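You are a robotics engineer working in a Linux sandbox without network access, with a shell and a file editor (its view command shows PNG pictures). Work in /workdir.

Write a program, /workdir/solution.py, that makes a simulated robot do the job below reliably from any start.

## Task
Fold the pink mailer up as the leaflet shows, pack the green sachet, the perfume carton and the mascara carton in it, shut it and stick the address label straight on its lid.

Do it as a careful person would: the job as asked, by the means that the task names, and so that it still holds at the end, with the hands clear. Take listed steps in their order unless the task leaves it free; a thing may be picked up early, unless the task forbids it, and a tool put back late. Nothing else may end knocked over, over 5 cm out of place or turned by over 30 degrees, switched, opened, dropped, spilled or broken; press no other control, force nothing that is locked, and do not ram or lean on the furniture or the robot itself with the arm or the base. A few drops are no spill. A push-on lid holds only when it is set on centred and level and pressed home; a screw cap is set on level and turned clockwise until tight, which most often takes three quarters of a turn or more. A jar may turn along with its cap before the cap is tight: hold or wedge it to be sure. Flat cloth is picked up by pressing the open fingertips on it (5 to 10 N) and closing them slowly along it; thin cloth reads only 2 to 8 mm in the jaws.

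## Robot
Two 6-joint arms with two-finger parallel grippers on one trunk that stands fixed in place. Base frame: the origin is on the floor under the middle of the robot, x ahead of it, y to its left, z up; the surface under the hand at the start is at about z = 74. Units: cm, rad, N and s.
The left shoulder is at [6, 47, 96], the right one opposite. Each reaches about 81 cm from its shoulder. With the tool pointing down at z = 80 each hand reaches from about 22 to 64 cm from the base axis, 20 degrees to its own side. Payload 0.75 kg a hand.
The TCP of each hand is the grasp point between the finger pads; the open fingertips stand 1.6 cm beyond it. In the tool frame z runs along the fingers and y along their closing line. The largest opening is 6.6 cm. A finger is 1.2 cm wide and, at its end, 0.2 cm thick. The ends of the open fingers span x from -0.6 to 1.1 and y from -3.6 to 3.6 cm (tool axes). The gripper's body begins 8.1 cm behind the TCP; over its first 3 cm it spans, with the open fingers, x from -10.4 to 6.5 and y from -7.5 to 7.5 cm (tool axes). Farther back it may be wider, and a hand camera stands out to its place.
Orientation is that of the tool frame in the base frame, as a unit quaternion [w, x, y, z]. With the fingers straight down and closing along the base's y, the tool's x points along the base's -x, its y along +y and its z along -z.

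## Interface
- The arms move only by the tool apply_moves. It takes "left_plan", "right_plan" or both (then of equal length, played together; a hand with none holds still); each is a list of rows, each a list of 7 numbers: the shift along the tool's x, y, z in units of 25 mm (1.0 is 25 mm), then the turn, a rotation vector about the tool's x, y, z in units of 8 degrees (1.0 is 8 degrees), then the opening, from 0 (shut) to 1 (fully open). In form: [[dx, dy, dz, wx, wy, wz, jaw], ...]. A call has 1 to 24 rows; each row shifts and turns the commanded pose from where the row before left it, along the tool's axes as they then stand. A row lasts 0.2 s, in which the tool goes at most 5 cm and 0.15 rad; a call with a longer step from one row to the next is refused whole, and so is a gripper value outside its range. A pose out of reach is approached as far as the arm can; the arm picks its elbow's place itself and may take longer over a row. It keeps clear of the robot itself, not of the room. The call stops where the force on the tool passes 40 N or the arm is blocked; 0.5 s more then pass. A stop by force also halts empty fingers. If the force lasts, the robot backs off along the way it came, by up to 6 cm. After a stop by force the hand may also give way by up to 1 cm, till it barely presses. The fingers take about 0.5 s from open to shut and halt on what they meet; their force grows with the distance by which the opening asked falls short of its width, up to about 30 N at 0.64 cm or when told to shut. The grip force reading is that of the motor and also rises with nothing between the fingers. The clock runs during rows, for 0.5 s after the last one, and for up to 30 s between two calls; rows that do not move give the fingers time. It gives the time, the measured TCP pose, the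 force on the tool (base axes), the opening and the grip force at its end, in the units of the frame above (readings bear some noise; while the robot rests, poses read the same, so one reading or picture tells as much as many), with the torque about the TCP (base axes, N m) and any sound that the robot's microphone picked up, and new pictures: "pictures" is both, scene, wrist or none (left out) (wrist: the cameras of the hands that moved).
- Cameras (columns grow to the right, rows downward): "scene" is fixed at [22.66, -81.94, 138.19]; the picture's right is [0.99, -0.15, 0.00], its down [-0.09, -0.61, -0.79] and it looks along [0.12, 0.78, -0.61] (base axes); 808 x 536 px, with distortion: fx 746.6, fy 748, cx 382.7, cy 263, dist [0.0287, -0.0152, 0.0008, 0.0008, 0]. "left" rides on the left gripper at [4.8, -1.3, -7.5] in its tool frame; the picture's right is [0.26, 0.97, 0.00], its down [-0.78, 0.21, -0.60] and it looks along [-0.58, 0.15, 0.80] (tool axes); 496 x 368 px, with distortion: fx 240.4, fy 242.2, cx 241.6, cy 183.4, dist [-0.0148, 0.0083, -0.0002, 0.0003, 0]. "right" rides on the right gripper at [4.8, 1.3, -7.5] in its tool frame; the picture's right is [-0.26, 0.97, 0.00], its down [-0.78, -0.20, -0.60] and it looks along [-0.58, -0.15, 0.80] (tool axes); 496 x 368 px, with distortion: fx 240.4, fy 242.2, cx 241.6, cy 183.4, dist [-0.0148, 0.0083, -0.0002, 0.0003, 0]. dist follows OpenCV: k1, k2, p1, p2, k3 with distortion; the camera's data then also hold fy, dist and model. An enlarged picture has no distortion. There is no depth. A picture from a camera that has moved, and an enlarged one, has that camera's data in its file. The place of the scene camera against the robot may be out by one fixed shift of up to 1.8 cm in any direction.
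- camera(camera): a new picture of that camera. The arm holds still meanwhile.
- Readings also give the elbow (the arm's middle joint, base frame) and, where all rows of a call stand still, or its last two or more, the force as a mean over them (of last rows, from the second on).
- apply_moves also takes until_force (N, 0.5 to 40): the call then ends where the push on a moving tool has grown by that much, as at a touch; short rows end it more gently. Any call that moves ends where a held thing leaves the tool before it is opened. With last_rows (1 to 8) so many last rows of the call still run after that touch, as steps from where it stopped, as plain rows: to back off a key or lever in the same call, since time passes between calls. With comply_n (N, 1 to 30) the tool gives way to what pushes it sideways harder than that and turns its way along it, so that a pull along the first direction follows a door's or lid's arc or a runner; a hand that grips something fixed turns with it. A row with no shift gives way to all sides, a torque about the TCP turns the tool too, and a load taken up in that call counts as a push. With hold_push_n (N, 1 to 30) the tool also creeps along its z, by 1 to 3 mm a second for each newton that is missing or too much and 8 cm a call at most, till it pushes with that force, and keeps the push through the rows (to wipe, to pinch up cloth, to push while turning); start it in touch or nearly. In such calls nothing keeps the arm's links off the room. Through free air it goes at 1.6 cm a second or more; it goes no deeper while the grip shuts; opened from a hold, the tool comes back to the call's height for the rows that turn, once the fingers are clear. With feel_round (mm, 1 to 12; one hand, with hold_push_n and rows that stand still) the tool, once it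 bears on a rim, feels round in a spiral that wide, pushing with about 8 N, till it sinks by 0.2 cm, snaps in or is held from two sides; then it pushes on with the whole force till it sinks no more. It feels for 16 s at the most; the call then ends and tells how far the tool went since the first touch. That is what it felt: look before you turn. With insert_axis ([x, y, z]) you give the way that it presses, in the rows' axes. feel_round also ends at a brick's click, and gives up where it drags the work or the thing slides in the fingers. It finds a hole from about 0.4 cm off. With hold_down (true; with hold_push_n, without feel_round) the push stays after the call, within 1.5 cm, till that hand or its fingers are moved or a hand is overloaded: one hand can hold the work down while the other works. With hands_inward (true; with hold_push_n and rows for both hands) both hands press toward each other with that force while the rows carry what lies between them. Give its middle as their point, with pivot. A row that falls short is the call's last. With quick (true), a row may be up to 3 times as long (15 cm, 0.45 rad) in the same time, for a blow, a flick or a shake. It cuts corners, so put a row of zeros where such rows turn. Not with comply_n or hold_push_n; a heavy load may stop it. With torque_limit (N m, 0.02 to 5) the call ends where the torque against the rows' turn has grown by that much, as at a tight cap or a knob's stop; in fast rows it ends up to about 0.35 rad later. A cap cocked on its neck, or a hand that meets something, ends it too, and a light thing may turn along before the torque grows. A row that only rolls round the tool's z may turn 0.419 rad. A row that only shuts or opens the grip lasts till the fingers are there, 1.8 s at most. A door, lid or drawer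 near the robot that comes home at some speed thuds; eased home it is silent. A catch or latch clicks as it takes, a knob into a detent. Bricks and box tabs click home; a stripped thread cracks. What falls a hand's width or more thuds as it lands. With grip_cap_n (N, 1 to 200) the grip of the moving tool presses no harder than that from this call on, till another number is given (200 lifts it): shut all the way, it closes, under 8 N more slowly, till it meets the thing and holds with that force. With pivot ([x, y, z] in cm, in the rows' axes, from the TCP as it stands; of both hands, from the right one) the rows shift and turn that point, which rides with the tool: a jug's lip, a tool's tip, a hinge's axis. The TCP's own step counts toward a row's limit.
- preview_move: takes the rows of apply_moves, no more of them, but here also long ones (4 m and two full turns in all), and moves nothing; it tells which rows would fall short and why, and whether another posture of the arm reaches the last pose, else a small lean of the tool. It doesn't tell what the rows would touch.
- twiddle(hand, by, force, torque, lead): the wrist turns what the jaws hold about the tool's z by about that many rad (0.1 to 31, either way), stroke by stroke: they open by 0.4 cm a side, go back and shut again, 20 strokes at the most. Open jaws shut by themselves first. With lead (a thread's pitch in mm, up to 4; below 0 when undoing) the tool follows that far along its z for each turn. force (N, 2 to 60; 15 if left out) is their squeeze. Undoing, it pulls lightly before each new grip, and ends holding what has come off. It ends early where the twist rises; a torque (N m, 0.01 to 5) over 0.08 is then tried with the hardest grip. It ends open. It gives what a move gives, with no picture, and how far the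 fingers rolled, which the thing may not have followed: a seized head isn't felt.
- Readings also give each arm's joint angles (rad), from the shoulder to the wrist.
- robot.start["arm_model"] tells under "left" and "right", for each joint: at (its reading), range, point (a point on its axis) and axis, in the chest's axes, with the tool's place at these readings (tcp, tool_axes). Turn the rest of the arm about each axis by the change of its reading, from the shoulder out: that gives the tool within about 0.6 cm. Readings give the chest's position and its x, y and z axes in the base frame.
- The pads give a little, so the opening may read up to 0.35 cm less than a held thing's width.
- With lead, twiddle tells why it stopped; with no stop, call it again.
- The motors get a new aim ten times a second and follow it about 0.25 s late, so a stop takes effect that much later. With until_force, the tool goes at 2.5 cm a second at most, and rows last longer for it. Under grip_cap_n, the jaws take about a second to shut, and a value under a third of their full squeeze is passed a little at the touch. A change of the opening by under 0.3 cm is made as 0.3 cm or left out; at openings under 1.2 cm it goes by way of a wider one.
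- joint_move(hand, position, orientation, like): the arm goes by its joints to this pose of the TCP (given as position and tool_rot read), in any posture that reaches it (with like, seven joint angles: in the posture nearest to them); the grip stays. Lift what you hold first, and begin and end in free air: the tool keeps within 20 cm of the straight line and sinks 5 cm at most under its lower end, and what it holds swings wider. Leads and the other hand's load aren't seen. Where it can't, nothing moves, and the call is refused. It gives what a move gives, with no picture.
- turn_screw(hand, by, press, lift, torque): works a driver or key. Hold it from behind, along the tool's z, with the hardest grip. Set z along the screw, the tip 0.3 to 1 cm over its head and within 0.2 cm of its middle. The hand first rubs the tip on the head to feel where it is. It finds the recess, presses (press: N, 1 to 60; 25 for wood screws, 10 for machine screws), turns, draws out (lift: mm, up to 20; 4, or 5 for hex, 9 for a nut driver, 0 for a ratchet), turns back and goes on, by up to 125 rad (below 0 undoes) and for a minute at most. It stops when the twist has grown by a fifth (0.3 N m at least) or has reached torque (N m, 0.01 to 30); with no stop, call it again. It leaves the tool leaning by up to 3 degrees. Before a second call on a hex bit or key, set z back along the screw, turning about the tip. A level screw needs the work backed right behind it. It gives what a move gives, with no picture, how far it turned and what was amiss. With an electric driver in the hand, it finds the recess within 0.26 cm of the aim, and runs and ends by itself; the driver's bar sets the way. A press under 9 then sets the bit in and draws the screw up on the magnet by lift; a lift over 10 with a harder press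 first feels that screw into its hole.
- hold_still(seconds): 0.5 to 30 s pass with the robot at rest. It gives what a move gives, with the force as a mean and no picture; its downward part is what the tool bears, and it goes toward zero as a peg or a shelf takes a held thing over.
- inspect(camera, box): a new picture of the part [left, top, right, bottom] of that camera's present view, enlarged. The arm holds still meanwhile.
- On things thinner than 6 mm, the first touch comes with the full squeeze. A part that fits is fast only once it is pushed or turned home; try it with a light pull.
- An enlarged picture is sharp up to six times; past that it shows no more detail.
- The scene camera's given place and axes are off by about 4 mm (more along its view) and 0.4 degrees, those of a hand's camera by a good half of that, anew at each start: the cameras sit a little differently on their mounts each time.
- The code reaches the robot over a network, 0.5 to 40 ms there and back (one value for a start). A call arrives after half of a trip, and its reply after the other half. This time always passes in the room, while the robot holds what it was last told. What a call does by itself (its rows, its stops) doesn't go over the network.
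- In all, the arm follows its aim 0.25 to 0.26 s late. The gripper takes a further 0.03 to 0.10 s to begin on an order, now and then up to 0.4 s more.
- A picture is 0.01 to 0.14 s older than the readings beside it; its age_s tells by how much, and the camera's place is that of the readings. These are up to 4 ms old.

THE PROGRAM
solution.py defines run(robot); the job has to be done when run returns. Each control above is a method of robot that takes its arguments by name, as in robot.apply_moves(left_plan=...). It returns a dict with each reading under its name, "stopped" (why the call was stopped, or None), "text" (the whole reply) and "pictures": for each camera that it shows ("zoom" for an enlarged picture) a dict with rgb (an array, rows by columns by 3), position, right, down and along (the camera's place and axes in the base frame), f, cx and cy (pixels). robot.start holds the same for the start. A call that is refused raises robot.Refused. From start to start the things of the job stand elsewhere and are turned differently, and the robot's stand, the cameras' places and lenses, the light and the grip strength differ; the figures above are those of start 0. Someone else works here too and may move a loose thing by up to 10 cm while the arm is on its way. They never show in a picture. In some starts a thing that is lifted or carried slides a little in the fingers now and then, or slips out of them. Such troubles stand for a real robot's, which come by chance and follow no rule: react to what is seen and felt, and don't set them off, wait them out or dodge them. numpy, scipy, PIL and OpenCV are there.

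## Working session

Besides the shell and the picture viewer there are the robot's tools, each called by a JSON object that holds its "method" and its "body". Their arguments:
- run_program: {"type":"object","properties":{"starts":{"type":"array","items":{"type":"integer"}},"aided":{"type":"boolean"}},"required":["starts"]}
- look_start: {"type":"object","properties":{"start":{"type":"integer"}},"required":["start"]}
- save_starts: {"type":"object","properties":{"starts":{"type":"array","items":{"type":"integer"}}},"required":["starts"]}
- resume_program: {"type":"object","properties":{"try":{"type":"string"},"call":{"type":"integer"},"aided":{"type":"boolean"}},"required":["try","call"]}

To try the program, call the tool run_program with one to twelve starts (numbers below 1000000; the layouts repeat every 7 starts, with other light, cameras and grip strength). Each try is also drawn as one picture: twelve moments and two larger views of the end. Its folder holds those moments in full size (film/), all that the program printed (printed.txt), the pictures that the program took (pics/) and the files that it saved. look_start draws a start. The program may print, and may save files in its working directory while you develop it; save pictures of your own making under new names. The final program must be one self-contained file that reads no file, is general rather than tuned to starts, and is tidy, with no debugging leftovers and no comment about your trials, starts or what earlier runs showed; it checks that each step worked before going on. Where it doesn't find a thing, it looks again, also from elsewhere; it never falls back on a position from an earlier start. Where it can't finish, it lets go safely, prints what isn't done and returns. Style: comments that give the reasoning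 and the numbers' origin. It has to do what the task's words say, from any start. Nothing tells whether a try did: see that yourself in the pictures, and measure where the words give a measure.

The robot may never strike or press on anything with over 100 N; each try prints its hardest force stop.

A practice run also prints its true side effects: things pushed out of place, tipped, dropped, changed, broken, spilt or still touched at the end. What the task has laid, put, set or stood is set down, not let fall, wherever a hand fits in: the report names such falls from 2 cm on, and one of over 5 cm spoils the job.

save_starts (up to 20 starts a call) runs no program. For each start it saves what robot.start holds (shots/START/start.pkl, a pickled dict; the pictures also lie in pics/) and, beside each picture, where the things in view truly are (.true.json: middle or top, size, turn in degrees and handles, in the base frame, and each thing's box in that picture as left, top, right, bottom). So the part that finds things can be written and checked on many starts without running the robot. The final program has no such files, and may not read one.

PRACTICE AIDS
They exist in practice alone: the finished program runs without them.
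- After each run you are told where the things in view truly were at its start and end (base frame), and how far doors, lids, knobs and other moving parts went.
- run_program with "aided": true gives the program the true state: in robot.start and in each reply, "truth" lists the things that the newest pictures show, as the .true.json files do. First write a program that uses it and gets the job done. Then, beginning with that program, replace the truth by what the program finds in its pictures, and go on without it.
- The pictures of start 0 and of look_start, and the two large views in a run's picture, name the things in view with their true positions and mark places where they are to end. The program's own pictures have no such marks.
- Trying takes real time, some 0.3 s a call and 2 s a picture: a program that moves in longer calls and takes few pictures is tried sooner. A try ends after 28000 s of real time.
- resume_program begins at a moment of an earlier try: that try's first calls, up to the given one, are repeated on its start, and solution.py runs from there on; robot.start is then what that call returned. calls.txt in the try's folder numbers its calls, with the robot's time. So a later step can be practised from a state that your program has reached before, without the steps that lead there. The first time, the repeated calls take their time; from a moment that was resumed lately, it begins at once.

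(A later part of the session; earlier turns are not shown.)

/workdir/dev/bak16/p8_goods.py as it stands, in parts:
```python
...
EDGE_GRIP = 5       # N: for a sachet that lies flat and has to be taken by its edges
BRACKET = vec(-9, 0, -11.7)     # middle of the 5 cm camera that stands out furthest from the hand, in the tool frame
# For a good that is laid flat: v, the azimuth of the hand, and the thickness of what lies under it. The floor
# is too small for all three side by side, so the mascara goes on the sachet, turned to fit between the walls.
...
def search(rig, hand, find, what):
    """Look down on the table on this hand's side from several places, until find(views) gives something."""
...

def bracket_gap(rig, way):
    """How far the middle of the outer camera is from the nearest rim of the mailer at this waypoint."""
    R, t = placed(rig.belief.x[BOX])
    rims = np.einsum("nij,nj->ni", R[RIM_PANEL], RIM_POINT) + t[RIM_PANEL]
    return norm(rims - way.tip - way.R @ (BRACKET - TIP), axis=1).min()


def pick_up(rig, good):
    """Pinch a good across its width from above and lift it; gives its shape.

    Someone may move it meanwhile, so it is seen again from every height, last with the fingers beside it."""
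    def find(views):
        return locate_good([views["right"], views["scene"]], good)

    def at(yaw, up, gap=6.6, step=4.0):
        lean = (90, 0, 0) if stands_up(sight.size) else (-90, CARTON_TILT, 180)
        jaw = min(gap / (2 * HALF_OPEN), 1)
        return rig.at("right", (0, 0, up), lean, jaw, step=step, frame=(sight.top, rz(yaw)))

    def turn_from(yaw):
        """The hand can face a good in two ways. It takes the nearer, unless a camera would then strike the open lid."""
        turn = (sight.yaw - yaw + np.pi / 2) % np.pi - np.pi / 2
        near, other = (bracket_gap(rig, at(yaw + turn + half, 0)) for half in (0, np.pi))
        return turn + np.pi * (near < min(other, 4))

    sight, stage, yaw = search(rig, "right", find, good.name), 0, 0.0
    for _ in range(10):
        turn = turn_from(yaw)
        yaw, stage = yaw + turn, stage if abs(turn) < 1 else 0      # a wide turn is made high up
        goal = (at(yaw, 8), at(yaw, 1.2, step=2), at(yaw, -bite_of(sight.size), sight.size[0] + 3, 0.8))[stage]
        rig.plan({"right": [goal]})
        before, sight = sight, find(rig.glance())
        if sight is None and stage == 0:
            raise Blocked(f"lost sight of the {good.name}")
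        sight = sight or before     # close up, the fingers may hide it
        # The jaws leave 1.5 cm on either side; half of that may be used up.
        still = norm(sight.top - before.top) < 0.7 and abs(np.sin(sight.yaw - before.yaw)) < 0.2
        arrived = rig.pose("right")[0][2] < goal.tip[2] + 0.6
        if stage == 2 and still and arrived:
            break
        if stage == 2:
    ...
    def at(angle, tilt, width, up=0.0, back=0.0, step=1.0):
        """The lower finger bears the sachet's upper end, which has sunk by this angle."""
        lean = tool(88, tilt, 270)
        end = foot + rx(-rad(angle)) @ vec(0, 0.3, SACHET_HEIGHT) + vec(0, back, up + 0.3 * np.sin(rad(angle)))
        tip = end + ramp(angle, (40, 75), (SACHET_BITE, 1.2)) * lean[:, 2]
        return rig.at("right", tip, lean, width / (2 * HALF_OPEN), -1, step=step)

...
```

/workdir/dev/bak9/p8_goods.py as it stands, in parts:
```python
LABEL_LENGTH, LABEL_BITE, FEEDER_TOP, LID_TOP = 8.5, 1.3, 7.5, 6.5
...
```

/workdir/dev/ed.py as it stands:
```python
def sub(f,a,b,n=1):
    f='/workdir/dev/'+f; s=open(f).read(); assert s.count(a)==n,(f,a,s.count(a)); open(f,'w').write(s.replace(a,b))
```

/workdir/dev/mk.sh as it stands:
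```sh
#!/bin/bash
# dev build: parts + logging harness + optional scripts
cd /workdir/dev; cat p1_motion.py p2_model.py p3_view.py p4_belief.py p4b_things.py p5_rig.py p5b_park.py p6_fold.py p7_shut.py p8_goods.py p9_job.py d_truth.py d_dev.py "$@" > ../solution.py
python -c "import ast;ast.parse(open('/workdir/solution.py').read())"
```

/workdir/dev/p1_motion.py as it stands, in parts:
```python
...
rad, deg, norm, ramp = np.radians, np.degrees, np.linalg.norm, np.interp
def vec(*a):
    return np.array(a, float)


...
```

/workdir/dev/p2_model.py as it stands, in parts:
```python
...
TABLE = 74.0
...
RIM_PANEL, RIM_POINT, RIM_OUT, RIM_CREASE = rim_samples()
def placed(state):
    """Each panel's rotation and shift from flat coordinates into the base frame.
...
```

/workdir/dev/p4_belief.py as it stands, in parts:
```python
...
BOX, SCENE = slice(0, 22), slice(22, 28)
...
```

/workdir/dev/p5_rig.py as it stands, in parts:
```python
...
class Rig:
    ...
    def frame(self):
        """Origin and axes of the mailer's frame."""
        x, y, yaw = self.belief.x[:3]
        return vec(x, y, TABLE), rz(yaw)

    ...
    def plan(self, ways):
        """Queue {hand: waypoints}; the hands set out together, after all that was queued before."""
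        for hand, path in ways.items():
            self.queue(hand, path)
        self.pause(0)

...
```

```bash
cd /workdir/runs; grep -n -v "apply_moves$\|hold_still$" 076_start309/calls.txt | head; sed -n 125,170p 076_start309/calls.txt | tr '\n' ';'; echo; ls 076_start309/pics/*scene.png | sed 's/.*pics.//; s/_scene.png//' | tr '\n' ' '; echo; sed -n '/done: lock the right/,/done: lock the left/p' 075_start222/log.txt | cut -c1-170 | grep -v LOOK
```

```text
125 381.6 s apply_moves;126 387.5 s apply_moves;127 389.4 s apply_moves;128 394.0 s apply_moves;129 399.9 s apply_moves;130 405.3 s apply_moves;131 406.2 s apply_moves;132 410.9 s apply_moves;133 413.4 s apply_moves;134 414.8 s apply_moves;135 417.0 s apply_moves;136 419.1 s apply_moves;137 421.2 s apply_moves;138 424.2 s apply_moves;139 429.2 s apply_moves;140 431.4 s apply_moves;141 433.7 s apply_moves;142 438.2 s apply_moves;143 441.8 s apply_moves;144 448.3 s hold_still;145 449.6 s apply_moves;146 452.4 s apply_moves;147 456.8 s apply_moves;148 459.0 s apply_moves;149 464.5 s hold_still;150 466.8 s apply_moves;151 470.6 s apply_moves;152 472.9 s apply_moves;153 475.3 s apply_moves;154 477.8 s apply_moves;155 479.8 s apply_moves;156 480.6 s apply_moves;157 482.6 s apply_moves;158 485.0 s apply_moves;159 488.9 s apply_moves;160 491.6 s apply_moves;161 493.5 s apply_moves;162 495.4 s apply_moves;163 497.3 s apply_moves;164 500.9 s apply_moves;165 502.6 s apply_moves;166 505.7 s apply_moves;167 509.3 s apply_moves;168 513.3 s apply_moves;169 518.2 s apply_moves;170 520.1 s apply_moves;
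000 001 002 005 007 012 013 019 020 023 024 030 031 034 050 052 053 063 064 081 082 099 107 108 110 111 118 121 126 130 139 143 146 149 150 156 159 164 168 177 178 179 180 181 184 187 188 189 190 191 192 195 198 199 200 201 202 203 206 209 210 213 219 225 231 240 253 254 255 260 271 
>> done: lock the right side wall 124 372
125 378 flatten_wing<achieve l 4.5 13.9 12.9 F -5 3 1 w5.4/0; r -1.4 2.9 0.1 F -3 2 18 w0.0/26; B=88 | 37.4 4.2 3.0
126 381 flatten_wing<achieve l 5.3 11.3 12.8 F -5 5 0 w0.2/33;  | 37.4 4.2 3.0
127 387 park<withdraw l 5.1 17.6 13.4 F -1 1 -4 w5.3/0; r -1.4 3.1 0.1 F 3 -5 2 w0.0/25; Lw=-1 | 37.5 4.1 2.2
128 392 park<withdraw l -2.2 23.0 17.1 F 5 -3 -0 w6.6/0; r -2.1 23.0 17.2 F 1 -0 -3 w6.6/0;  | 37.5 4.0 2.2
== mark job4 call 128 t 391.8
129 398 park<withdraw l 0.1 14.3 0.1 F -3 9 14 w0.0/26; r -0.9 2.5 0.1 F 4 -9 10 w0.0/24;  | 36.8 0.9 1.4
130 403 park<withdraw l -1.9 22.6 16.8 F -1 0 -4 w6.1/0; r -2.0 22.1 16.7 F 0 -0 -3 w5.5/0;  | 36.5 -0.2 1.1
131 404 park<withdraw l -2.0 23.1 17.0 F -1 1 -4 w6.6/0; r -2.1 23.1 17.4 F 0 -1 -3 w6.6/0;  | 36.5 -0.2 1.1
== mark job4 call 131 t 404.4
132 409 lift_edge<crease_side l -0.3 20.4 4.3 F 1 -1 1 w6.6/0; r -1.2 2.7 2.9 F -0 1 3 w0.0/26;  | 36.5 -0.2 1.1
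133 412 pry<lift_edge l -0.4 20.5 0.0 F -2 4 6 w6.6/0; r -1.4 3.0 0.1 F -2 4 20 w0.0/25;  | 36.5 -0.2 1.1
134 413 pry<lift_edge l -0.4 19.3 0.0 F -5 18 7 w6.6/0; r -1.4 2.6 0.1 F -1 8 16 w0.0/26;  | 36.5 0.1 1.1
135 415 pry<lift_edge l 0.2 18.5 2.6 F 1 12 1 w6.6/0; r -1.3 2.7 0.2 F -3 13 17 w0.0/26; Lt=10 Li=12 | 36.6 -0.2 -0.3
136 418 pry<lift_edge l -0.4 15.9 6.0 F 5 -3 -2 w6.6/0; r -1.3 2.7 0.1 F -4 8 17 w0.0/25; Lo=12 Lt=13 Li=30 | 36.6 -0.2 -0.2
137 420 pry<lift_edge l -0.2 12.0 7.1 F -5 7 1 w6.6/0; r -1.3 2.7 0.1 F -2 6 16 w0.0/26; Lo=41 Lt=7 Li=21 | 36.7 -0.2 -0.2
138 420 pry<lift_edge l -0.1 11.6 7.0 F -4 8 2 w6.6/0; Lo=45 Lt=6 Li=19 | 36.7 -0.2 -0.2
139 423 lift_edge<crease_side l -0.0 19.2 8.9 F -0 1 -3 w6.6/0; r -1.3 2.8 2.9 F 1 -1 -5 w0.0/26; Lo=18 Lt=1 Li=13 | 36.5 -0.4 -0.3
140 429 lift_side<fold_side l 0.0 17.6 5.9 F -1 -1 0 w0.2/33; r -1.5 2.9 0.1 F -2 1 18 w0.0/25; Lo=23 Lt=9 Li=27 | 36.5 -0.3 0.0
141 431 lift_side<fold_side l 0.0 14.4 9.3 F 7 -7 -6 w0.2/33; Lo=56 Lt=-0 Li=15 | 36.5 -0.3 0.0
142 434 lift_side<fold_side l -0.2 17.3 7.4 F 1 -2 -1 w5.3/0; Lo=24 Li=20 | 36.4 -0.2 1.0
143 439 lift_side<fold_side l -3.9 13.8 3.8 F 1 -1 0 w0.2/33; Lo=41 Li=8 | 36.3 -0.2 1.0
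144 442 lift_side<fold_side l -3.8 15.4 0.8 F -3 4 5 w0.2/33; Lo=5 Lt=97 Li=6 | 36.3 -0.2 0.9
146 450 lift_side<fold_side l -3.7 13.4 4.9 F -2 5 -2 w0.2/33; Lo=48 Lt=54 | 36.3 -0.2 1.0
147 453 lift_side<fold_side l -3.7 14.6 12.0 F 1 2 -4 w5.3/0; Lo=20 Lt=56 Li=15 | 36.3 -0.2 0.9
148 457 raise_side<fold_side l -0.9 15.3 1.2 F -4 7 7 w0.0/24; Lo=18 Lt=60 | 36.4 -0.2 0.7
149 459 raise_side<fold_side l -0.9 9.3 4.8 F -1 5 -0 w0.0/23; Lo=89 Lt=56 Li=16 | 36.8 -0.8 -1.6
151 467 raise_side<fold_side l -1.1 15.6 5.3 F 4 -3 -4 w4.8/0; Lo=50 | 36.8 -0.7 -1.5
152 471 roll_side<fold_side l -1.0 7.8 5.9 F -1 3 -4 w4.8/0; Lo=90 Lt=57 Li=22 | 36.8 -0.7 -1.6
153 474 roll_side<fold_side l -0.9 7.4 4.5 F -4 6 2 w4.5/0; Lt=83 Li=31 | 36.8 -0.7 -1.6
154 476 roll_side<fold_side r -3.0 14.0 11.2 F 5 -5 -2 w0.0/26;  | 36.8 -0.8 -1.6
155 478 lock_side<fold_side l -0.8 8.6 3.0 F 2 -4 4 w2.5/11; Lt=86 Li=77 | 36.8 -0.6 -2.0 z74.3 t1
  !! ['stopped in row 4 (left hand): the held thing left the tool; the commanded pose is now the measured one']
156 480 lock_side<fold_side l -0.7 9.1 2.9 F 0 0 2 w1.4/11; Lt=69 Li=111 Lfe=90 Lbe=90 | 36.8 -0.8 -2.7
157 481 lock_side<fold_side l -0.7 9.1 2.8 F 3 -6 5 w1.4/11; r -3.0 14.2 11.1 F 2 -1 -2 w0.0/26; Lt=71 Li=109 | 36.8 -0.8 -2.5
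  !! ['heard: click, click']
158 482 lock_side<fold_side l -1.2 9.5 0.6 F 4 -7 16 w1.7/10; F=89 B=89 Lt=82 Li=98 | 36.6 -0.6 -2.5
159 485 lock_side<fold_side l -1.1 9.1 9.0 F -1 1 -3 w4.8/0; Lid=0 Li=97 | 36.4 -1.3 -2.2
160 489 park<withdraw l -2.3 23.1 17.2 F 5 -4 -1 w6.5/0; r -2.0 23.1 17.2 F 1 -0 -4 w6.6/0;  | 36.4 -1.3 -2.2
== mark job4 call 160 t 488.7
== mark done lock the left side wall call 160 t 488.7
>> done: lock the left side wall 160 489
```

```bash
cd /workdir/dev; cat _drop.py; ./mk.sh _drop.py; sed -n '/done: lock the left/,$p' ../runs/075_start225/log.txt | cut -c1-230 | head -60
```

```text
START=int(os.getcwd().split('start')[-1]); DROPPED=set(); _pack=pack
def pack(rig,good):
    idx=[SACHET,PERFUME,MASCARA].index(good); phase=(START+idx)%4
    if good.name in DROPPED or phase==3: return _pack(rig,good)
    play=rig.play; count=[0]
    def p(*a,**k):
        if k.get('carrying'):
            if count[0]==phase:
                keep={0:len(rig.rows['right'])-1,1:int(len(rig.rows['right'])*.7),2:max(3,len(rig.rows['right'])//2)}[phase]
                for h in HANDS: rig.rows[h]=rig.rows[h][:keep]
                rig.rows['right']+=[(*rig.rows['right'][-1][:2],.7)]*4
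                play(); DROPPED.add(good.name); rig.drop_plans()
                raise Blocked(f'TEST DROP phase {phase}')
            count[0]+=1
        play(*a,**k)
    rig.play=p
    try: return _pack(rig,good)
    finally: del rig.play
_pg=pack_good
def _soft(rig,good):
    try: _pg(rig,good)
    except Unfinished as e: print('FAILED',e)
JOB[5:8]=[(f"pack the {g.name}",partial(_soft,good=g)) for g in (SACHET,PERFUME,MASCARA)]
STOP_AFTER=8
>> done: lock the left side wall 158 489
159 492 p<search r 3.7 34.8 26.1 F -6 2 -3 w6.6/0;  | 36.3 -1.3 -3.3
160 494 p<pick_up r 13.3 30.5 16.2 F -5 1 -1 w6.6/0;  | 36.3 -1.3 -3.3
161 496 p<pick_up r 13.4 30.4 9.4 F 2 -0 2 w6.6/0;  | 36.3 -1.3 -3.3
162 498 p<pick_up r 13.3 30.5 6.7 F 2 -1 3 w3.5/0;  | 36.3 -1.3 -3.3
163 502 p<pick_up r 13.3 30.5 6.5 F 3 -1 4 w0.3/15;  | 36.3 -1.3 -3.3 <green s 13.4 -30.5 4.4 y-91.0 t3>
164 503 p<pick_up r 13.3 30.4 14.8 F 0 0 -4 w0.3/15;  | 36.3 -1.3 -3.3 <green s 13.5 -30.5 12.7 y-91.0 t3>
165 506 p<lay_sachet r 4.0 19.3 15.2 F 4 -4 -1 w4.6/0;  | 36.3 -1.3 -3.2 <green s -0.8 -18.9 0.3 y-54.0 t90>
>> trouble with the green sachet: TEST DROP phase 1
166 508 back_off<withdraw l -2.2 24.1 23.4 F -1 -0 -4 w6.5/0; r 3.9 20.0 21.1 F -0 0 -4 w6.6/0;  | 36.3 -1.3 -3.2
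167 511 park<withdraw l -2.1 23.3 16.9 F 1 1 2 w6.5/0; r -2.1 23.1 17.1 F 5 -4 -0 w6.6/0;  | 36.3 -1.3 -3.3
   LOOK 0.2s pose err 0.2 0.2 0.1 |  | unseen []
== mark job5 call 167 t 510.8
168 513 is_packed<pack_good r -3.0 6.1 15.0 F -5 7 -1 w6.6/0;  | 36.3 -1.3 -3.0
169 518 is_packed<pack_good r -2.6 0.0 15.0 F -4 9 -0 w6.6/0; B=89 | 36.3 -1.3 -3.1
170 522 park<withdraw l -2.4 23.3 16.7 F -2 2 1 w6.5/0; r -2.1 23.1 17.1 F 5 -4 -1 w6.6/0;  | 36.3 -1.3 -3.3
   LOOK 0.3s pose err 0.3 0.1 0.2 |  | unseen []
== mark job5 call 170 t 522.5
171 524 search<pick_up r 3.7 34.7 25.9 F -5 2 -2 w6.6/0;  | 36.3 -1.3 -3.2
172 527 pick_up<pack r -0.5 18.7 8.7 F -5 5 1 w6.6/0;  | 36.3 -1.3 -3.2
173 529 pick_up<pack r 0.7 17.8 2.2 F -1 2 4 w6.6/0;  | 35.6 1.8 3.0 z76.7 t16 <green s 5.1 -19.9 0.3 y-57.0 t90>
174 531 pick_up<pack r 5.2 16.5 1.8 F -6 6 3 w6.6/0; Rw=0 | 33.0 -0.0 26.2
175 532 pick_up<pack r 6.3 16.1 1.9 F -7 6 1 w6.6/0;  | 33.0 -0.0 26.2
176 534 pick_up<pack r 7.4 15.3 1.8 F -7 6 2 w6.6/0;  | 33.2 -0.0 27.7
177 536 pick_up<pack r 7.6 15.3 0.2 F -4 4 2 w6.6/0;  | 33.2 0.0 28.0
178 538 pick_up<pack r 6.1 16.1 1.6 F 6 -7 -4 w6.6/0;  | 33.2 0.0 28.0
179 540 pick_up<pack r 7.4 15.3 1.8 F -7 6 2 w6.6/0;  | 33.2 0.0 28.0
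180 542 pick_up<pack r 6.9 15.4 0.1 F 2 -2 2 w6.6/0;  | 33.2 0.0 28.0
181 544 pick_up<pack r 6.8 15.4 0.0 F 1 -2 4 w5.2/12;  | 33.2 0.0 28.0
>> trouble with the green sachet: the green sachet is not squarely in the fingers
182 546 back_off<withdraw l -2.1 23.8 23.2 F -1 0 -4 w6.5/0; r 7.8 14.7 5.9 F 0 -0 -3 w6.6/0;  | 33.3 0.0 28.4
183 549 park<withdraw l -2.1 23.2 16.9 F -0 -1 2 w6.5/0; r -2.0 23.1 17.1 F 5 -5 0 w6.6/0;  | 33.3 0.0 28.4
   LOOK 0.4s pose err 0.4 0.1 0.1 |  | unseen []
== mark job5 call 183 t 549.4
184 552 is_packed<pack_good r -3.0 5.9 15.0 F -7 4 -1 w6.6/0;  | 33.3 0.0 28.4
185 558 is_packed<pack_good r -3.1 13.2 14.8 F 7 -3 -1 w6.6/0;  | 33.3 0.0 28.4
186 561 is_packed<pack_good r -2.5 0.0 14.9 F -7 4 0 w6.6/0;  | 33.3 0.0 28.4
187 567 park<withdraw l -1.9 23.3 17.3 F 1 -5 0 w6.5/0; r -2.2 20.3 16.0 F -7 -0 -1 w6.6/0;  | 33.3 0.0 28.4
188 570 park<withdraw r -2.1 22.9 16.9 F -7 -0 -1 w6.6/0;  | 33.3 0.0 28.4
   LOOK 0.3s pose err 0.3 0.1 -0.0 |  | unseen []
== mark job5 call 188 t 570.2
189 572 search<pick_up r -13.1 34.1 25.9 F 7 0 2 w6.6/0;  | 33.3 0.0 28.5
190 575 pick_up<pack r -1.2 19.5 8.6 F -9 3 0 w6.6/0;  | 33.3 0.0 28.4
191 577 pick_up<pack r 0.1 19.3 1.8 F -8 1 2 w6.6/0;  | 33.3 0.0 28.4
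192 580 pick_up<pack r 0.4 19.0 0.1 F -7 2 2 w6.6/0;  | 33.3 0.0 28.4
193 582 pick_up<pack r -1.4 19.2 1.6 F 9 -2 -3 w6.6/0;  | 33.3 0.0 28.4
194 584 pick_up<pack r -0.7 19.4 0.1 F -7 1 3 w6.6/0;  | 33.3 0.0 28.4
195 586 pick_up<pack r 0.1 19.3 1.8 F -9 1 2 w6.6/0;  | 33.3 0.0 28.4
196 590 pick_up<pack r 0.6 19.5 1.5 F 9 -1 -3 w6.6/0;  | 31.1 1.3 23.3
197 593 pick_up<pack r -0.1 19.1 1.8 F -9 1 2 w6.6/0;  | 31.6 1.2 26.3
198 596 pick_up<pack r 0.3 19.1 0.2 F -8 1 3 w6.6/0; Rw=-1 | 31.6 1.3 26.9
199 598 pick_up<pack r -1.4 19.2 1.6 F 8 -1 -3 w6.6/0;  | 31.7 1.3 27.0
>> trouble with the green sachet: could not get the fingers round the green sachet
200 601 back_off<withdraw l -1.9 24.0 23.2 F 1 0 -4 w6.5/0; r -0.2 19.2 7.5 F -1 -1 -4 w6.6/0;  | 31.7 1.3 27.0
201 604 park<withdraw l -2.0 23.3 17.0 F 0 0 3 w6.5/0; r -2.2 22.9 16.8 F 7 -1 -1 w6.6/0;  | 31.7 1.3 27.1
   LOOK 0.4s pose err 0.3 0.1 0.1 |  | unseen []
== mark job5 call 201 t 604.3
202 607 is_packed<pack_good r -3.1 5.9 14.9 F -7 5 -0 w6.6/0;  | 31.7 1.3 26.9
203 612 is_packed<pack_good r -3.1 13.2 14.9 F 7 -3 -2 w6.6/0;  | 31.7 1.3 27.0
204 616 is_packed<pack_good r -2.6 0.1 14.9 F -5 5 -1 w6.6/0;  | 31.7 1.3 27.0
```

```bash
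cd /workdir/dev; cat p4b_things.py | head -120; grep -n "def stand_gap" -B6 -A14 p1_motion.py; grep -n "GOODS\|^Good\|SACHET *=" p*.py | head
```

```text
# ---------------------------------------------------------------- Finding the goods and the label

# Measured sizes: the heights of the sample block, the label feeder and the shut mailer above the table;
# the label, and how far it stands out over the feeder's edge.
BLOCK_TOP, FEEDER_TOP, LID_TOP = 2.4, 7.5, 6.5
LABEL_LENGTH, LABEL_WIDTH, LABEL_OVERHANG = 8.5, 6.0, 2.8

# tint tells a good's colour from a = log(R / G), b = log(B / G) and the brightness g, all relative to the table.
# The limits lie between the colours of the goods and the wooden block's a, b = 0.11, -0.16; glare pales the
# yellow carton toward the sachet's green, but also makes it brighter than the sachet ever is.
# shapes lists how a good may be met: (width between the jaws, length, height) and the level that it rises from.
Good = namedtuple("Good", "name tint shapes")
SACHET = Good("green sachet",
              lambda a, b, g: (a < ramp(g, (0.8, 1.04), (0.055, 0.02))) & (-0.32 < b) & (b < -0.07) & (g < 1.04),
              [((0.5, 6, 6), BLOCK_TOP), ((6, 8, 0.6), BLOCK_TOP), ((6, 8, 0.6), 0)])
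PERFUME = Good("perfume carton", lambda a, b, g: (b < np.where(g > 1.1, -0.25, -0.36)) & (-0.08 < a) & (a < 0.45),
               [((2.8, 7.5, 1.7), BLOCK_TOP), ((2.8, 7.5, 1.7), 0), ((1.7, 7.5, 2.8), 0)])
MASCARA = Good("mascara carton", lambda a, b, g: (b - a > 0.3) & (a < -0.08),
               [((2, 9, 1.7), BLOCK_TOP), ((2, 9, 1.7), 0)])
Sight = namedtuple("Sight", "top yaw size")        # middle of the upper face, direction of the width, shape


def patches(mask):
    """The outlines of a mask's patches of over 40 pixels, the largest first."""
    outlines = cv2.findContours(mask.astype(np.uint8), cv2.RETR_EXTERNAL, cv2.CHAIN_APPROX_SIMPLE)[0]
    return sorted((o for o in outlines if cv2.contourArea(o) > 40), key=cv2.contourArea, reverse=True)


def good_evidence(view, good):
    """1 on the good's colour and -1 on wood and card. Grey counts a little against the good, unless it lies
    within a coloured patch's hull: there it is glare or print. The robot may hide anything, and counts 0."""
    tone = cv2.GaussianBlur(view.tone, (0, 0), 0.7)
    log = np.log(tone + 0.04)
    a, b = log[..., 0] - log[..., 1], log[..., 2] - log[..., 1]
    lit = view.tone.max(2) > 0.38
    own = good.tint(a, b, np.where(view.rgb[..., 0] > 248, 1.2, tone[..., 1])) & lit
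    hulls = np.zeros(own.shape, np.uint8)
    for outline in patches(own):
        cv2.fillConvexPoly(hulls, cv2.convexHull(outline), 1)
    ground = (np.hypot(a - 0.11, b + 0.16) < 0.08) | view.pink
    return (np.select([own, ground, hulls > 0], [1, -1, 0.6], -0.3) * lit).astype(np.float32)


def within_outline(view, image, corners):
    """The sum of an image over the silhouette of a convex body, and the number of pixels in that."""
    pixel, depth = view.project(corners)
    low, high = (np.clip(end, 0, image.shape[::-1]).astype(int) for end in (pixel.min(0), pixel.max(0) + 2))
    if depth.min() < 1 or (high <= low).any():
        return 0.0, 0
    mask = np.zeros((high - low)[::-1], np.uint8)
    cv2.fillConvexPoly(mask, cv2.convexHull(np.round((pixel - low) * 16).astype(np.int32)), 1, shift=4)
    return (image[low[1]:high[1], low[0]:high[0]] * mask).sum(), mask.sum()


def locate_good(views, good):
    """Where a good lies, or None. The first view proposes places, and all views judge the silhouettes."""
    maps = [good_evidence(view, good) for view in views]
    best, sight = 0, None
    for outline, (size, level) in product(patches(maps[0] > 0)[:5], good.shapes):
        box = np.array(list(product((-0.5, 0.5), (-0.5, 0.5), (0, 1)))) * size

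        def sums(pose, grown=1.0):
            corners = box * (grown, grown, 1) @ rz(pose[2]).T + (*pose[:2], TABLE + level)
            return np.array([within_outline(view, image, corners) for view, image in zip(views, maps)])

        def merit(pose):
            return sums(pose)[:, 0].sum()

        x, y, _ = views[0].on_level(cv2.minAreaRect(outline)[0], TABLE + level + 0.7 * size[2])[0]
        if not (19 < x < 66 and -60 < y < 25):      # the part of the table that the right hand reaches
            continue
        turns = [climb(merit, vec(x, y, yaw), (0.8,)) for yaw in rad(np.arange(-80, 90, 20))]
        score, pose = climb(merit, max(turns, key=lambda turn: turn[0])[1], (2, 1, 0.5, 0.25, 0.1))
        agreement, area = sums(pose)[0]
        around, ring = sums(pose, 1.6)[0] - (agreement, area)
        if (around < -0.45 * ring) == (level > 0):      # wood all round tells the level better than the size does
            score *= 1.3
        if score > best and agreement > 0.2 * area > 0:
            yaw = (pose[2] + np.pi / 2) % np.pi - np.pi / 2
            best, sight = score, Sight(vec(*pose[:2], TABLE + level + size[2]), yaw, size)
    return sight


def rectangle(near, far, half_width):
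    return vec((near, -half_width, 0), (far, -half_width, 0), (far, half_width, 0), (near, half_width, 0))


def fit_label(views, maps, level, border, start=None):
    """Share of a perfect match, and x, y, yaw of the label, from maps that are 1 on it and -1 on what it lies on.

    border is a rectangle of that ground round the label's middle."""
    label = rectangle(-LABEL_LENGTH / 2, LABEL_LENGTH / 2, LABEL_WIDTH / 2)
    if start is None:
        start = best_match(views, maps, level, [(border, -1), (label, 0.5)])[1]
    grid = np.array(list(product(np.arange(-7.1, 7.2, 0.2), np.arange(-5.1, 5.2, 0.2), [0])))
    on_label, on_border = (((grid >= shape.min(0)) & (grid <= shape.max(0))).all(1) for shape in (label, border))
    on_border &= ~on_label
    weight = np.where(on_label, 1.0, -1.0)[on_label | on_border]
    grid = grid[on_label | on_border]

    def seen(pose):
        points = grid @ rz(pose[2]).T + (*pose[:2], TABLE + level)
        pixels = [view.project(points)[0][None] for view in views]
        values = [(view.sample(p, image) * view.inside(p))[0] for view, image, p in zip(views, maps, pixels)]
        return weight * np.mean(values, axis=0)

    pose = climb(lambda pose: seen(pose).sum(), start, (1, 0.5, 0.25, 0.1))[1]
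    return min(seen(pose)[weight > 0].mean(), seen(pose)[weight < 0].mean()), pose


def locate_label(view, fingers):
    """The label's x, y, yaw, or None. It is a pale patch with the dark feeder on three sides; yaw points away
    from its free end. The fingers are as dark as the feeder, so their pixels are left out."""
    bright = cv2.morphologyEx(view.tone.mean(2), cv2.MORPH_CLOSE, np.ones((5, 5), np.uint8))      # wipes out the print
    image = (np.clip((bright - 0.6) / 0.15, -1, 1) * ~fingers).astype(np.float32)
    border = rectangle(LABEL_OVERHANG + 0.4 - LABEL_LENGTH / 2, LABEL_LENGTH / 2 + 2, LABEL_WIDTH / 2 + 1.6)
    share, pose = fit_label([view], [image], FEEDER_TOP, border)
    return pose if share > 0.55 else None
110-    lift = np.arctan2(np.hypot(w[0], w[1]), w[2]) - np.arctan2(FORE * np.sin(bend), upper + FORE * np.cos(bend)) - crank
111-    M = (rz(yaw) @ ry(lift + bend + crank)).T @ R
112-    a, b, c = np.arctan2(M[1, 2], M[0, 2]), np.arccos(np.clip(M[2, 2], -1, 1)), np.arctan2(M[2, 1], -M[2, 0])
113-    return vec(yaw, lift, bend + crank, a, b, c)
114-
115-
116:def stand_gap(p, R):
117-    """How far the fingers' rail is from the robot's stand, with the tool at this pose."""
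118-    return norm(np.maximum((p + RAIL @ R.T)[:, ::2] - STAND_EDGE, 0), axis=1).min()
119-
120-
121-def read_joints(reply, hand):
122-    """The six joints that move (the third of the seven is fixed), with the left arm's mirrored signs undone."""
123-    a, s = reply[hand + "_joint angles"], -SIDE[hand]
124-    return vec(s * a[0], a[1], a[3], s * a[4], a[5], s * a[6])
125-
126-
127-def read_pose(reply, hand):
128-    w, x, y, z = reply[hand + "_tool_rot"]
129-    return vec(*reply[hand + "_position"]), Rotation.from_quat([x, y, z, w]).as_matrix()
p4b_things.py:14:Good = namedtuple("Good", "name tint shapes")
p4b_things.py:15:SACHET = Good("green sachet",
p8_goods.py:7:GOODS_GRIP = 14     # N: firm for a few grams, and gentle on a thin carton
p8_goods.py:81:    rig.play(grip_cap_n=GOODS_GRIP if sight.size[2] > 1 else EDGE_GRIP)
```

```bash
cd /workdir/dev; python - <<'E'
from ed import sub
f='p8_goods.py'
sub(f,'''BRACKET = vec(-9, 0, -11.7)     # middle of the 5 cm camera that stands out furthest from the hand, in the tool frame
''','''HAND_RADIUS = 11    # how far the hand's body stands out from the fingers' axis
FREE_SPOT = (-6, 20)    # u, v between mailer and block, further than that from the open lid
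''')
s=open(f).read()
a=s.index('def bracket_gap'); b=s.index('def pick_up')
s=s[:a]+'''def beside_lid(rig, point):
    """Whether a hand that reached down to this point could strike what stands higher than the mailer's walls."""
    R, t = placed(rig.belief.x[BOX])
    rims = np.einsum("nij,nj->ni", R[RIM_PANEL], RIM_POINT) + t[RIM_PANEL]
    return (norm((rims - point)[:, :2], axis=1) < HAND_RADIUS)[rims[:, 2] > TABLE + LID_TOP + 1].any()


def drag_clear(rig, top):
    """Draw a good that has fallen beside the lid to the free spot, with the hand leaning away from the mailer."""
    origin, axes = rig.frame()
    u, v, z = (top - origin) @ axes * (1, -1, 1)
    path = (((u, 24, 12), 0, 4), ((u, v, z + 1.5), 0, 3), ((u, v, z), 8, 0.7), ((*FREE_SPOT, z), 8, 1),
            ((*FREE_SPOT, z + 1), 0, 1), ((*FREE_SPOT, 12), 0, 3))
    rig.plan({"right": [rig.at("right", place, (90, 40, 90), 0, push=(0, 0, -down), step=step) for place, down, step in path]})


'''+s[b:]
a=s.index('    def turn_from(yaw):'); b=s.index('        goal = (at(yaw, 8)')
s=s[:a]+'''    sight, stage, yaw = search(rig, "right", find, good.name), 0, 0.0
    if beside_lid(rig, sight.top):
        drag_clear(rig, sight.top)
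        sight = search(rig, "right", find, good.name)
    for _ in range(10):
        turn = (sight.yaw - yaw + np.pi / 2) % np.pi - np.pi / 2        # a good may be gripped either way round
        yaw, stage = yaw + turn, stage if abs(turn) < 1 else 0      # a wide turn is made high up
'''+s[b:]
open(f,'w').write(s)
E
./mk.sh _drop.py; awk 'length>130' p*.py; for s in 220 221 225; do grep "mark done lock the left\|mark done pack" ../runs/075_start$s/log.txt; done
```

```text
== mark done lock the left side wall call 157 t 481.7
== mark done pack the green sachet call 179 t 542.2
== mark done pack the perfume carton call 241 t 754.7
== mark done pack the mascara carton call 255 t 791.9
== mark done lock the left side wall call 165 t 500.7
== mark done pack the green sachet call 212 t 628.4
== mark done pack the perfume carton call 224 t 657.9
== mark done pack the mascara carton call 237 t 693.8
== mark done lock the left side wall call 158 t 489.3
== mark done pack the green sachet call 222 t 671.0
== mark done pack the perfume carton call 234 t 700.3
== mark done pack the mascara carton call 247 t 736.0
```

{"method": "resume_program", "body": {"try": "075_start225", "call": 158, "aided": true}}

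```text
start 225: the program ran to its end; ended at 753 s after 100 calls; force stops 3, the hardest at 45 N; side effects: swap sachet was dropped, not set down; swap perfume was dropped, not set down; green sachet was let fall 13 cm into its place; perfume carton was let fall 7 cm into its place; picture: runs/080_start225/film.png
truly, at the start (base frame, cm): pink mailer middle [35.0, -4.4, 74.1], turned -60.0 degrees; green sachet middle [48.2, -32.6, 78.4], turned -91.0 degrees; pink mailer inside top [35.4, -4.2, 74.3], turned -60.0 degrees; perfume carton middle [40.7, -32.4, 77.2], turned -89.0 degrees; mascara carton middle [33.2, -32.3, 77.2], turned -83.0 degrees; address label middle [39.2, 38.8, 81.5], turned -110.0 degrees; sample block middle [40.2, -32.4, 75.2], turned -91.0 degrees; pink mailer left outer wall middle [28.8, 6.4, 74.1], turned to -0.0 degrees (shut 90.0, open 0.0); pink mailer right inner wall middle [44.7, -21.3, 74.1], turned to 0.0 degrees (shut 90.0, open 0.0); pink mailer left wall top middle [27.1, 9.5, 74.1], turned to 0.0 degrees (shut 90.0, open 0.0); pink mailer left front ear middle [21.8, 1.3, 74.1], turned to -0.0 degrees (shut 90.0, open 0.0); pink mailer right wall top middle [43.0, -18.3, 74.1], turned to 0.0 degrees (shut 90.0, open 0.0); pink mailer left inner wall middle [25.4, 12.4, 74.1], turned to 0.0 degrees (shut 90.0, open 0.0); pink mailer left back ear middle [36.9, 9.9, 74.1], turned to 0.0 degrees (shut 90.0, open 0.0); pink mailer right front ear middle [33.2, -18.7, 74.1], turned to -0.0 degrees (shut 90.0, open 0.0); pink mailer right outer wall middle [41.3, -15.3, 74.1], turned to -0.0 degrees (shut 90.0, open 0.0)
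truly, at the end (base frame, cm): pink mailer middle [35.8, 2.6, 74.1], turned -108.0 degrees; green sachet middle [34.6, -20.9, 74.3], turned -54.0 degrees; address label middle [39.2, 38.8, 81.5], turned -110.0 degrees; pink mailer right wall top middle [32.9, -6.0, 80.5], turned to 83.3 degrees (shut 90.0, open 0.0); pink mailer left wall top middle [38.6, 11.1, 80.5], turned to 82.8 degrees (shut 90.0, open 0.0); label feeder middle [43.0, 37.5, 77.7], turned -110.0 degrees; pink mailer right outer wall middle [32.8, -6.3, 77.3], turned to 89.6 degrees (shut 90.0, open 0.0); pink mailer left outer wall middle [38.7, 11.4, 77.3], turned to 89.6 degrees (shut 90.0, open 0.0); pink mailer right inner wall middle [33.1, -5.6, 77.4], turned to 96.0 degrees (shut 90.0, open 0.0); pink mailer left inner wall middle [38.5, 10.8, 77.4], turned to 96.5 degrees (shut 90.0, open 0.0); pink mailer right lid wing middle [33.5, -4.8, 78.0], turned to 103.1 degrees (shut 90.0, open 0.0); pink mailer left lid wing middle [38.3, 9.8, 78.0], turned to 102.9 degrees (shut 90.0, open 0.0); sample block middle [40.6, -32.1, 75.2], turned -92.0 degrees; pink mailer lid middle [35.8, 2.5, 80.2], turned to 91.5 degrees (shut 90.0, open 0.0); pink mailer front wall middle [30.4, 4.3, 77.3], turned to 89.4 degrees (shut 90.0, open 0.0); pink mailer tuck flap middle [30.7, 4.2, 77.2], turned to 88.1 degrees (shut 90.0, open 0.0)
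truly, parts that move: pink mailer left outer wall turns from 90 (shut) to 0 (open) degrees: -0 at the start, -0 to 90.4 on the way, 89.6 at the end; pink mailer right inner wall turns from 90 (shut) to 0 (open) degrees: 0 at the start, -0.2 to 110.3 on the way, 96 at the end; pink mailer left wall top turns from 90 (shut) to 0 (open) degrees: 0 at the start, -0.5 to 92.7 on the way, 82.8 at the end; pink mailer left front ear turns from 90 (shut) to 0 (open) degrees: -0 at the start, -27.9 to 159.5 on the way, 89.5 at the end; pink mailer right wall top turns from 90 (shut) to 0 (open) degrees: 0 at the start, 0 to 97.7 on the way, 83.3 at the end; pink mailer left inner wall turns from 90 (shut) to 0 (open) degrees: 0 at the start, -0.2 to 104.1 on the way, 96.5 at the end; pink mailer left back ear turns from 90 (shut) to 0 (open) degrees: 0 at the start, -26.9 to 150.4 on the way, 89.5 at the end; pink mailer right front ear turns from 90 (shut) to 0 (open) degrees: -0 at the start, -27.9 to 159.5 on the way, 89.5 at the end
resume 0.05 done lock the left side wall
trouble with the green sachet: TEST DROP phase 1
trouble with the green sachet: stopped in row 24 (right hand): the force on the tool passed its limit at 44 N (the readings are from after the stop); the commanded pose is now the measured one
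trouble with the green sachet: stopped in row 24 (right hand): the force on the tool passed its limit at 45 N (the readings are from after the stop); the commanded pose is now the measured one
trouble with the green sachet: stopped in row 24 (right hand): the force on the tool passed its limit at 45 N (the readings are from after the stop); the commanded pose is now the measured one
FAILED packing the green sachet
done: pack the green sachet 191 597
trouble with the perfume carton: TEST DROP phase 2
done: pack the perfume carton 204 628
done: pack the mascara carton 215 656
done: shut the mailer 258 753
```

```bash
cd /workdir/dev; cut -c1-200 ../runs/080_start225/log.txt | grep -v "LOOK\|mark job"| head -70
```

```text
>> resume 0.05 done lock the left side wall
159 491 p<search r 3.7 34.7 26.1 F -5 3 -2 w6.6/0;  | 36.3 -1.3 -3.3
160 493 p<pick_up r 13.3 30.7 16.2 F -6 2 -0 w6.6/0;  | 36.3 -1.3 -3.3
161 495 p<pick_up r 13.4 30.6 9.4 F 0 -2 2 w6.6/0;  | 36.3 -1.3 -3.3
162 497 p<pick_up r 13.4 30.6 6.8 F 2 0 1 w3.5/0;  | 36.3 -1.3 -3.3
163 500 p<pick_up r 13.2 30.6 6.5 F 1 -0 2 w0.3/16;  | 36.3 -1.3 -3.3 <green s 13.4 -30.6 4.4 y-92.0 t3>
164 502 p<pick_up r 13.4 30.6 14.8 F 0 0 -3 w0.3/15;  | 36.3 -1.3 -3.3 <green s 13.5 -30.6 12.7 y-92.0 t3>
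165 505 p<lay_sachet r 4.0 19.3 15.1 F 4 -3 -1 w4.6/0;  | 36.3 -1.3 -3.2 <green s -0.6 -19.7 0.3 y-54.0 t90>
>> trouble with the green sachet: TEST DROP phase 1
166 507 back_off<withdraw l -2.2 24.1 23.4 F -0 -0 -4 w6.5/0; r 3.8 19.9 21.0 F -1 -1 -3 w6.6/0;  | 36.3 -1.3 -3.2
167 509 park<withdraw l -2.1 23.2 17.0 F 2 -0 2 w6.5/0; r -2.1 23.1 17.1 F 4 -3 -0 w6.6/0;  | 36.3 -1.3 -3.3
168 511 is_packed<pack_good r -3.1 6.0 15.0 F -4 7 0 w6.6/0;  | 36.3 -1.3 -3.0
169 516 is_packed<pack_good r -2.5 0.1 14.9 F -3 8 -1 w6.6/0; B=89 | 36.3 -1.3 -3.1
170 521 park<withdraw l -2.3 23.2 16.8 F -2 2 -0 w6.5/0; r -2.2 23.1 17.0 F 5 -4 -0 w6.6/0;  | 36.3 -1.3 -3.3
171 523 search<pick_up r 3.7 34.6 25.9 F -5 2 -2 w6.6/0;  | 36.3 -1.3 -3.2
  !! ['stopped in row 24 (right hand): the force on the tool passed its limit at 44 N (the readings are from after the stop); the commanded pose is now the measured one']
172 529 search<pick_up r 0.0 19.4 2.0 F -2 1 4 w0.0/0;  | 36.3 -1.3 -3.3
>> trouble with the green sachet: stopped in row 24 (right hand): the force on the tool passed its limit at 44 N (the readings are from after the stop); the commanded pose is now the measured one
173 531 back_off<withdraw l -2.5 24.0 22.8 F -1 -0 -4 w6.5/0; r -0.2 22.7 6.6 F 4 -3 -4 w2.0/0;  | 36.3 -1.3 -3.2
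174 535 park<withdraw l -2.1 23.1 16.9 F 1 1 1 w6.5/0; r -2.0 23.2 17.0 F 1 1 -3 w6.6/0;  | 36.3 -1.3 -3.3
175 537 is_packed<pack_good r -3.1 6.2 14.6 F -4 7 -0 w6.6/0;  | 36.3 -1.3 -3.0
176 542 is_packed<pack_good r -2.7 0.2 14.4 F -4 8 -0 w6.6/0;  | 36.3 -1.3 -3.2
177 546 park<withdraw l -2.2 23.1 16.7 F -0 -0 -0 w6.5/0; r -2.2 23.2 16.9 F 4 -4 -2 w6.6/0;  | 36.3 -1.3 -3.3
178 548 search<pick_up r 3.7 34.8 25.8 F -6 2 -2 w6.6/0;  | 36.3 -1.3 -3.2
  !! ['stopped in row 24 (right hand): the force on the tool passed its limit at 45 N (the readings are from after the stop); the commanded pose is now the measured one']
179 554 search<pick_up r 0.1 19.8 1.9 F -3 1 2 w0.0/0;  | 36.3 -1.3 -3.3 <mascara -1.1 -30.7 3.2 y-84.0 t0>
>> trouble with the green sachet: stopped in row 24 (right hand): the force on the tool passed its limit at 45 N (the readings are from after the stop); the commanded pose is now the measured one
180 556 back_off<withdraw l -2.3 23.8 22.7 F -0 -1 -4 w6.5/0; r -0.2 23.0 6.7 F 3 -2 -4 w2.0/0;  | 36.3 -1.3 -3.2
181 560 park<withdraw l -2.0 23.0 17.0 F 0 -0 3 w6.5/0; r -2.2 23.2 17.0 F -0 -1 -4 w6.6/0;  | 36.3 -1.3 -3.3
182 562 is_packed<pack_good r -3.2 6.3 14.4 F -4 7 -1 w6.6/0;  | 36.3 -1.3 -3.0
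183 567 is_packed<pack_good r -2.7 0.3 14.5 F -3 7 -1 w6.6/0;  | 36.3 -1.3 -3.2
184 572 park<withdraw l -2.1 23.1 16.7 F -2 2 0 w6.5/0; r -2.3 23.3 16.9 F 5 -4 1 w6.6/0;  | 36.3 -1.3 -3.3
185 574 search<pick_up r 3.7 34.9 25.8 F -6 2 -3 w6.6/0;  | 36.3 -1.3 -3.2
  !! ['stopped in row 24 (right hand): the force on the tool passed its limit at 45 N (the readings are from after the stop); the commanded pose is now the measured one']
186 579 search<pick_up r -0.2 19.7 1.9 F -0 -1 4 w0.0/0;  | 36.3 -1.3 -3.3 <perfume 6.5 -30.5 3.2 y-90.0 t0> <sample  6.0 -30.5 1.2 y-92.0 t0>
>> trouble with the green sachet: stopped in row 24 (right hand): the force on the tool passed its limit at 45 N (the readings are from after the stop); the commanded pose is now the measured one
187 581 back_off<withdraw l -2.2 23.7 22.8 F -0 -1 -4 w6.5/0; r -0.5 23.0 6.6 F 4 -2 -5 w2.0/0;  | 36.3 -1.3 -3.2
188 585 park<withdraw l -1.9 23.2 16.9 F 2 -0 2 w6.5/0; r -2.1 23.2 17.0 F 0 0 -4 w6.6/0;  | 36.3 -1.3 -3.3
189 587 is_packed<pack_good r -3.2 6.4 14.5 F -4 7 -0 w6.6/0;  | 36.3 -1.3 -3.0
190 592 is_packed<pack_good r -2.5 0.4 14.4 F -3 8 -1 w6.6/0;  | 36.3 -1.3 -3.2
191 597 park<withdraw l -2.1 23.1 16.8 F -1 0 1 w6.5/0; r -2.2 23.3 17.0 F 4 -4 -1 w6.6/0;  | 36.3 -1.3 -3.3
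>> FAILED packing the green sachet
== mark done pack the green sachet call 191 t 597.0
>> done: pack the green sachet 191 597
192 599 p<search r 3.6 34.8 25.8 F -5 3 -2 w6.6/0;  | 36.3 -1.3 -3.2
193 601 p<pick_up r 6.3 30.7 11.9 F 1 1 2 w6.6/0;  | 36.3 -1.3 -3.3
194 603 p<pick_up r 6.2 30.7 5.1 F 0 -0 2 w6.6/0;  | 36.3 -1.3 -3.3 <perfume 9.3 -29.3 3.2 y-89.0 t0>
195 604 p<pick_up r 9.1 29.4 5.2 F -7 3 0 w6.6/0;  | 36.3 -1.3 -3.3
196 606 p<pick_up r 9.4 29.5 2.8 F 1 -0 2 w5.8/0;  | 36.3 -1.3 -3.3
197 609 p<pick_up r 9.4 29.5 2.7 F -2 0 2 w2.7/14;  | 36.3 -1.3 -3.3
198 611 p<pick_up r 9.3 29.5 14.7 F 0 0 -4 w2.7/14;  | 36.3 -1.3 -3.3 <perfume 9.2 -29.4 15.3 y-90.0 t0>
199 614 p<lay_flat r -1.2 18.5 10.5 F 3 -3 -2 w2.7/14;  | 36.3 -1.3 -3.3 <perfume -1.5 -18.5 11.1 y-3.0 t1>
200 617 p<lay_flat r 0.2 3.9 6.7 F -1 3 2 w4.6/0;  | 36.4 -1.3 -3.2 <perfume -0.1 -3.6 1.1 y-3.0 t0>
>> trouble with the perfume carton: TEST DROP phase 2
201 619 back_off<withdraw l -2.3 23.8 22.6 F -1 0 -4 w6.5/0; r -1.0 4.3 11.9 F -0 -0 -3 w6.6/0;  | 36.4 -1.3 -3.2
202 624 park<withdraw l -2.1 23.1 16.9 F 0 1 3 w6.5/0; r -2.3 23.4 16.9 F 2 -2 -1 w6.6/0;  | 36.4 -1.3 -3.3
203 626 is_packed<pack_good r -3.2 6.3 14.5 F -5 6 -1 w6.6/0;  | 36.3 -1.3 -3.2
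204 628 park<withdraw l -2.1 23.1 16.7 F 3 -2 1 w6.5/0; r -2.2 23.3 16.8 F 4 -4 -0 w6.6/0;  | 36.4 -1.3 -3.3
== mark done pack the perfume carton call 204 t 627.5
>> done: pack the perfume carton 204 628
205 629 search<pick_up r 3.7 34.9 25.8 F -6 3 -2 w6.6/0;  | 36.4 -1.3 -3.2
206 631 pick_up<pack r -1.2 31.0 12.0 F 1 -1 2 w6.6/0;  | 36.4 -1.3 -3.3
207 633 pick_up<pack r -1.2 30.9 5.1 F 0 -1 2 w6.6/0;  | 36.4 -1.3 -3.3
208 635 pick_up<pack r -1.1 30.9 2.7 F 0 -0 2 w5.0/0;  | 36.4 -1.3 -3.3
209 638 pick_up<pack r -1.2 31.0 2.6 F 2 -1 1 w1.9/14;  | 36.4 -1.3 -3.3
210 640 pick_up<pack r -1.0 30.8 15.0 F -0 0 -4 w1.9/14;  | 36.4 -1.3 -3.3 <mascara -1.2 -30.5 15.7 y-84.0 t0>
211 644 lay_flat<pack r -1.2 12.5 11.1 F -3 4 1 w1.9/14;  | 36.3 -1.3 -3.1 <mascara -1.6 -12.6 11.7 y27.0 t1>
212 647 lay_flat<pack r 0.1 -2.1 0.5 F -2 1 7 w1.9/14;  | 36.4 -1.3 -3.1 <mascara -0.1 2.0 1.2 y27.0 t1>
213 649 lay_flat<pack r 0.2 -2.6 11.3 F 1 -0 -4 w2.9/0;  | 36.2 -1.3 -2.7
214 654 is_packed<pack_good r -3.3 6.4 14.5 F -4 7 0 w6.4/0;  | 36.2 -1.3 -2.6
```

```bash
cd /workdir/dev; python - <<'E'
from ed import sub
f='p8_goods.py'
sub(f,'place, (90, 40, 90), 0, push','place, (90, 22, 90), 0, push')
sub(f,'''    """Draw a good that has fallen beside the lid to the free spot, with the hand leaning away from the mailer."""
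''','''    """Draw a good that has fallen beside the lid to the free spot. The hand leans away from the mailer as far as
    keeps its rail above the goods on the block."""
''')
E
sed -i 's/^STOP_AFTER=8/STOP_AFTER=5/' _drop.py; ./mk.sh _drop.py
```

```text
(no output)
```

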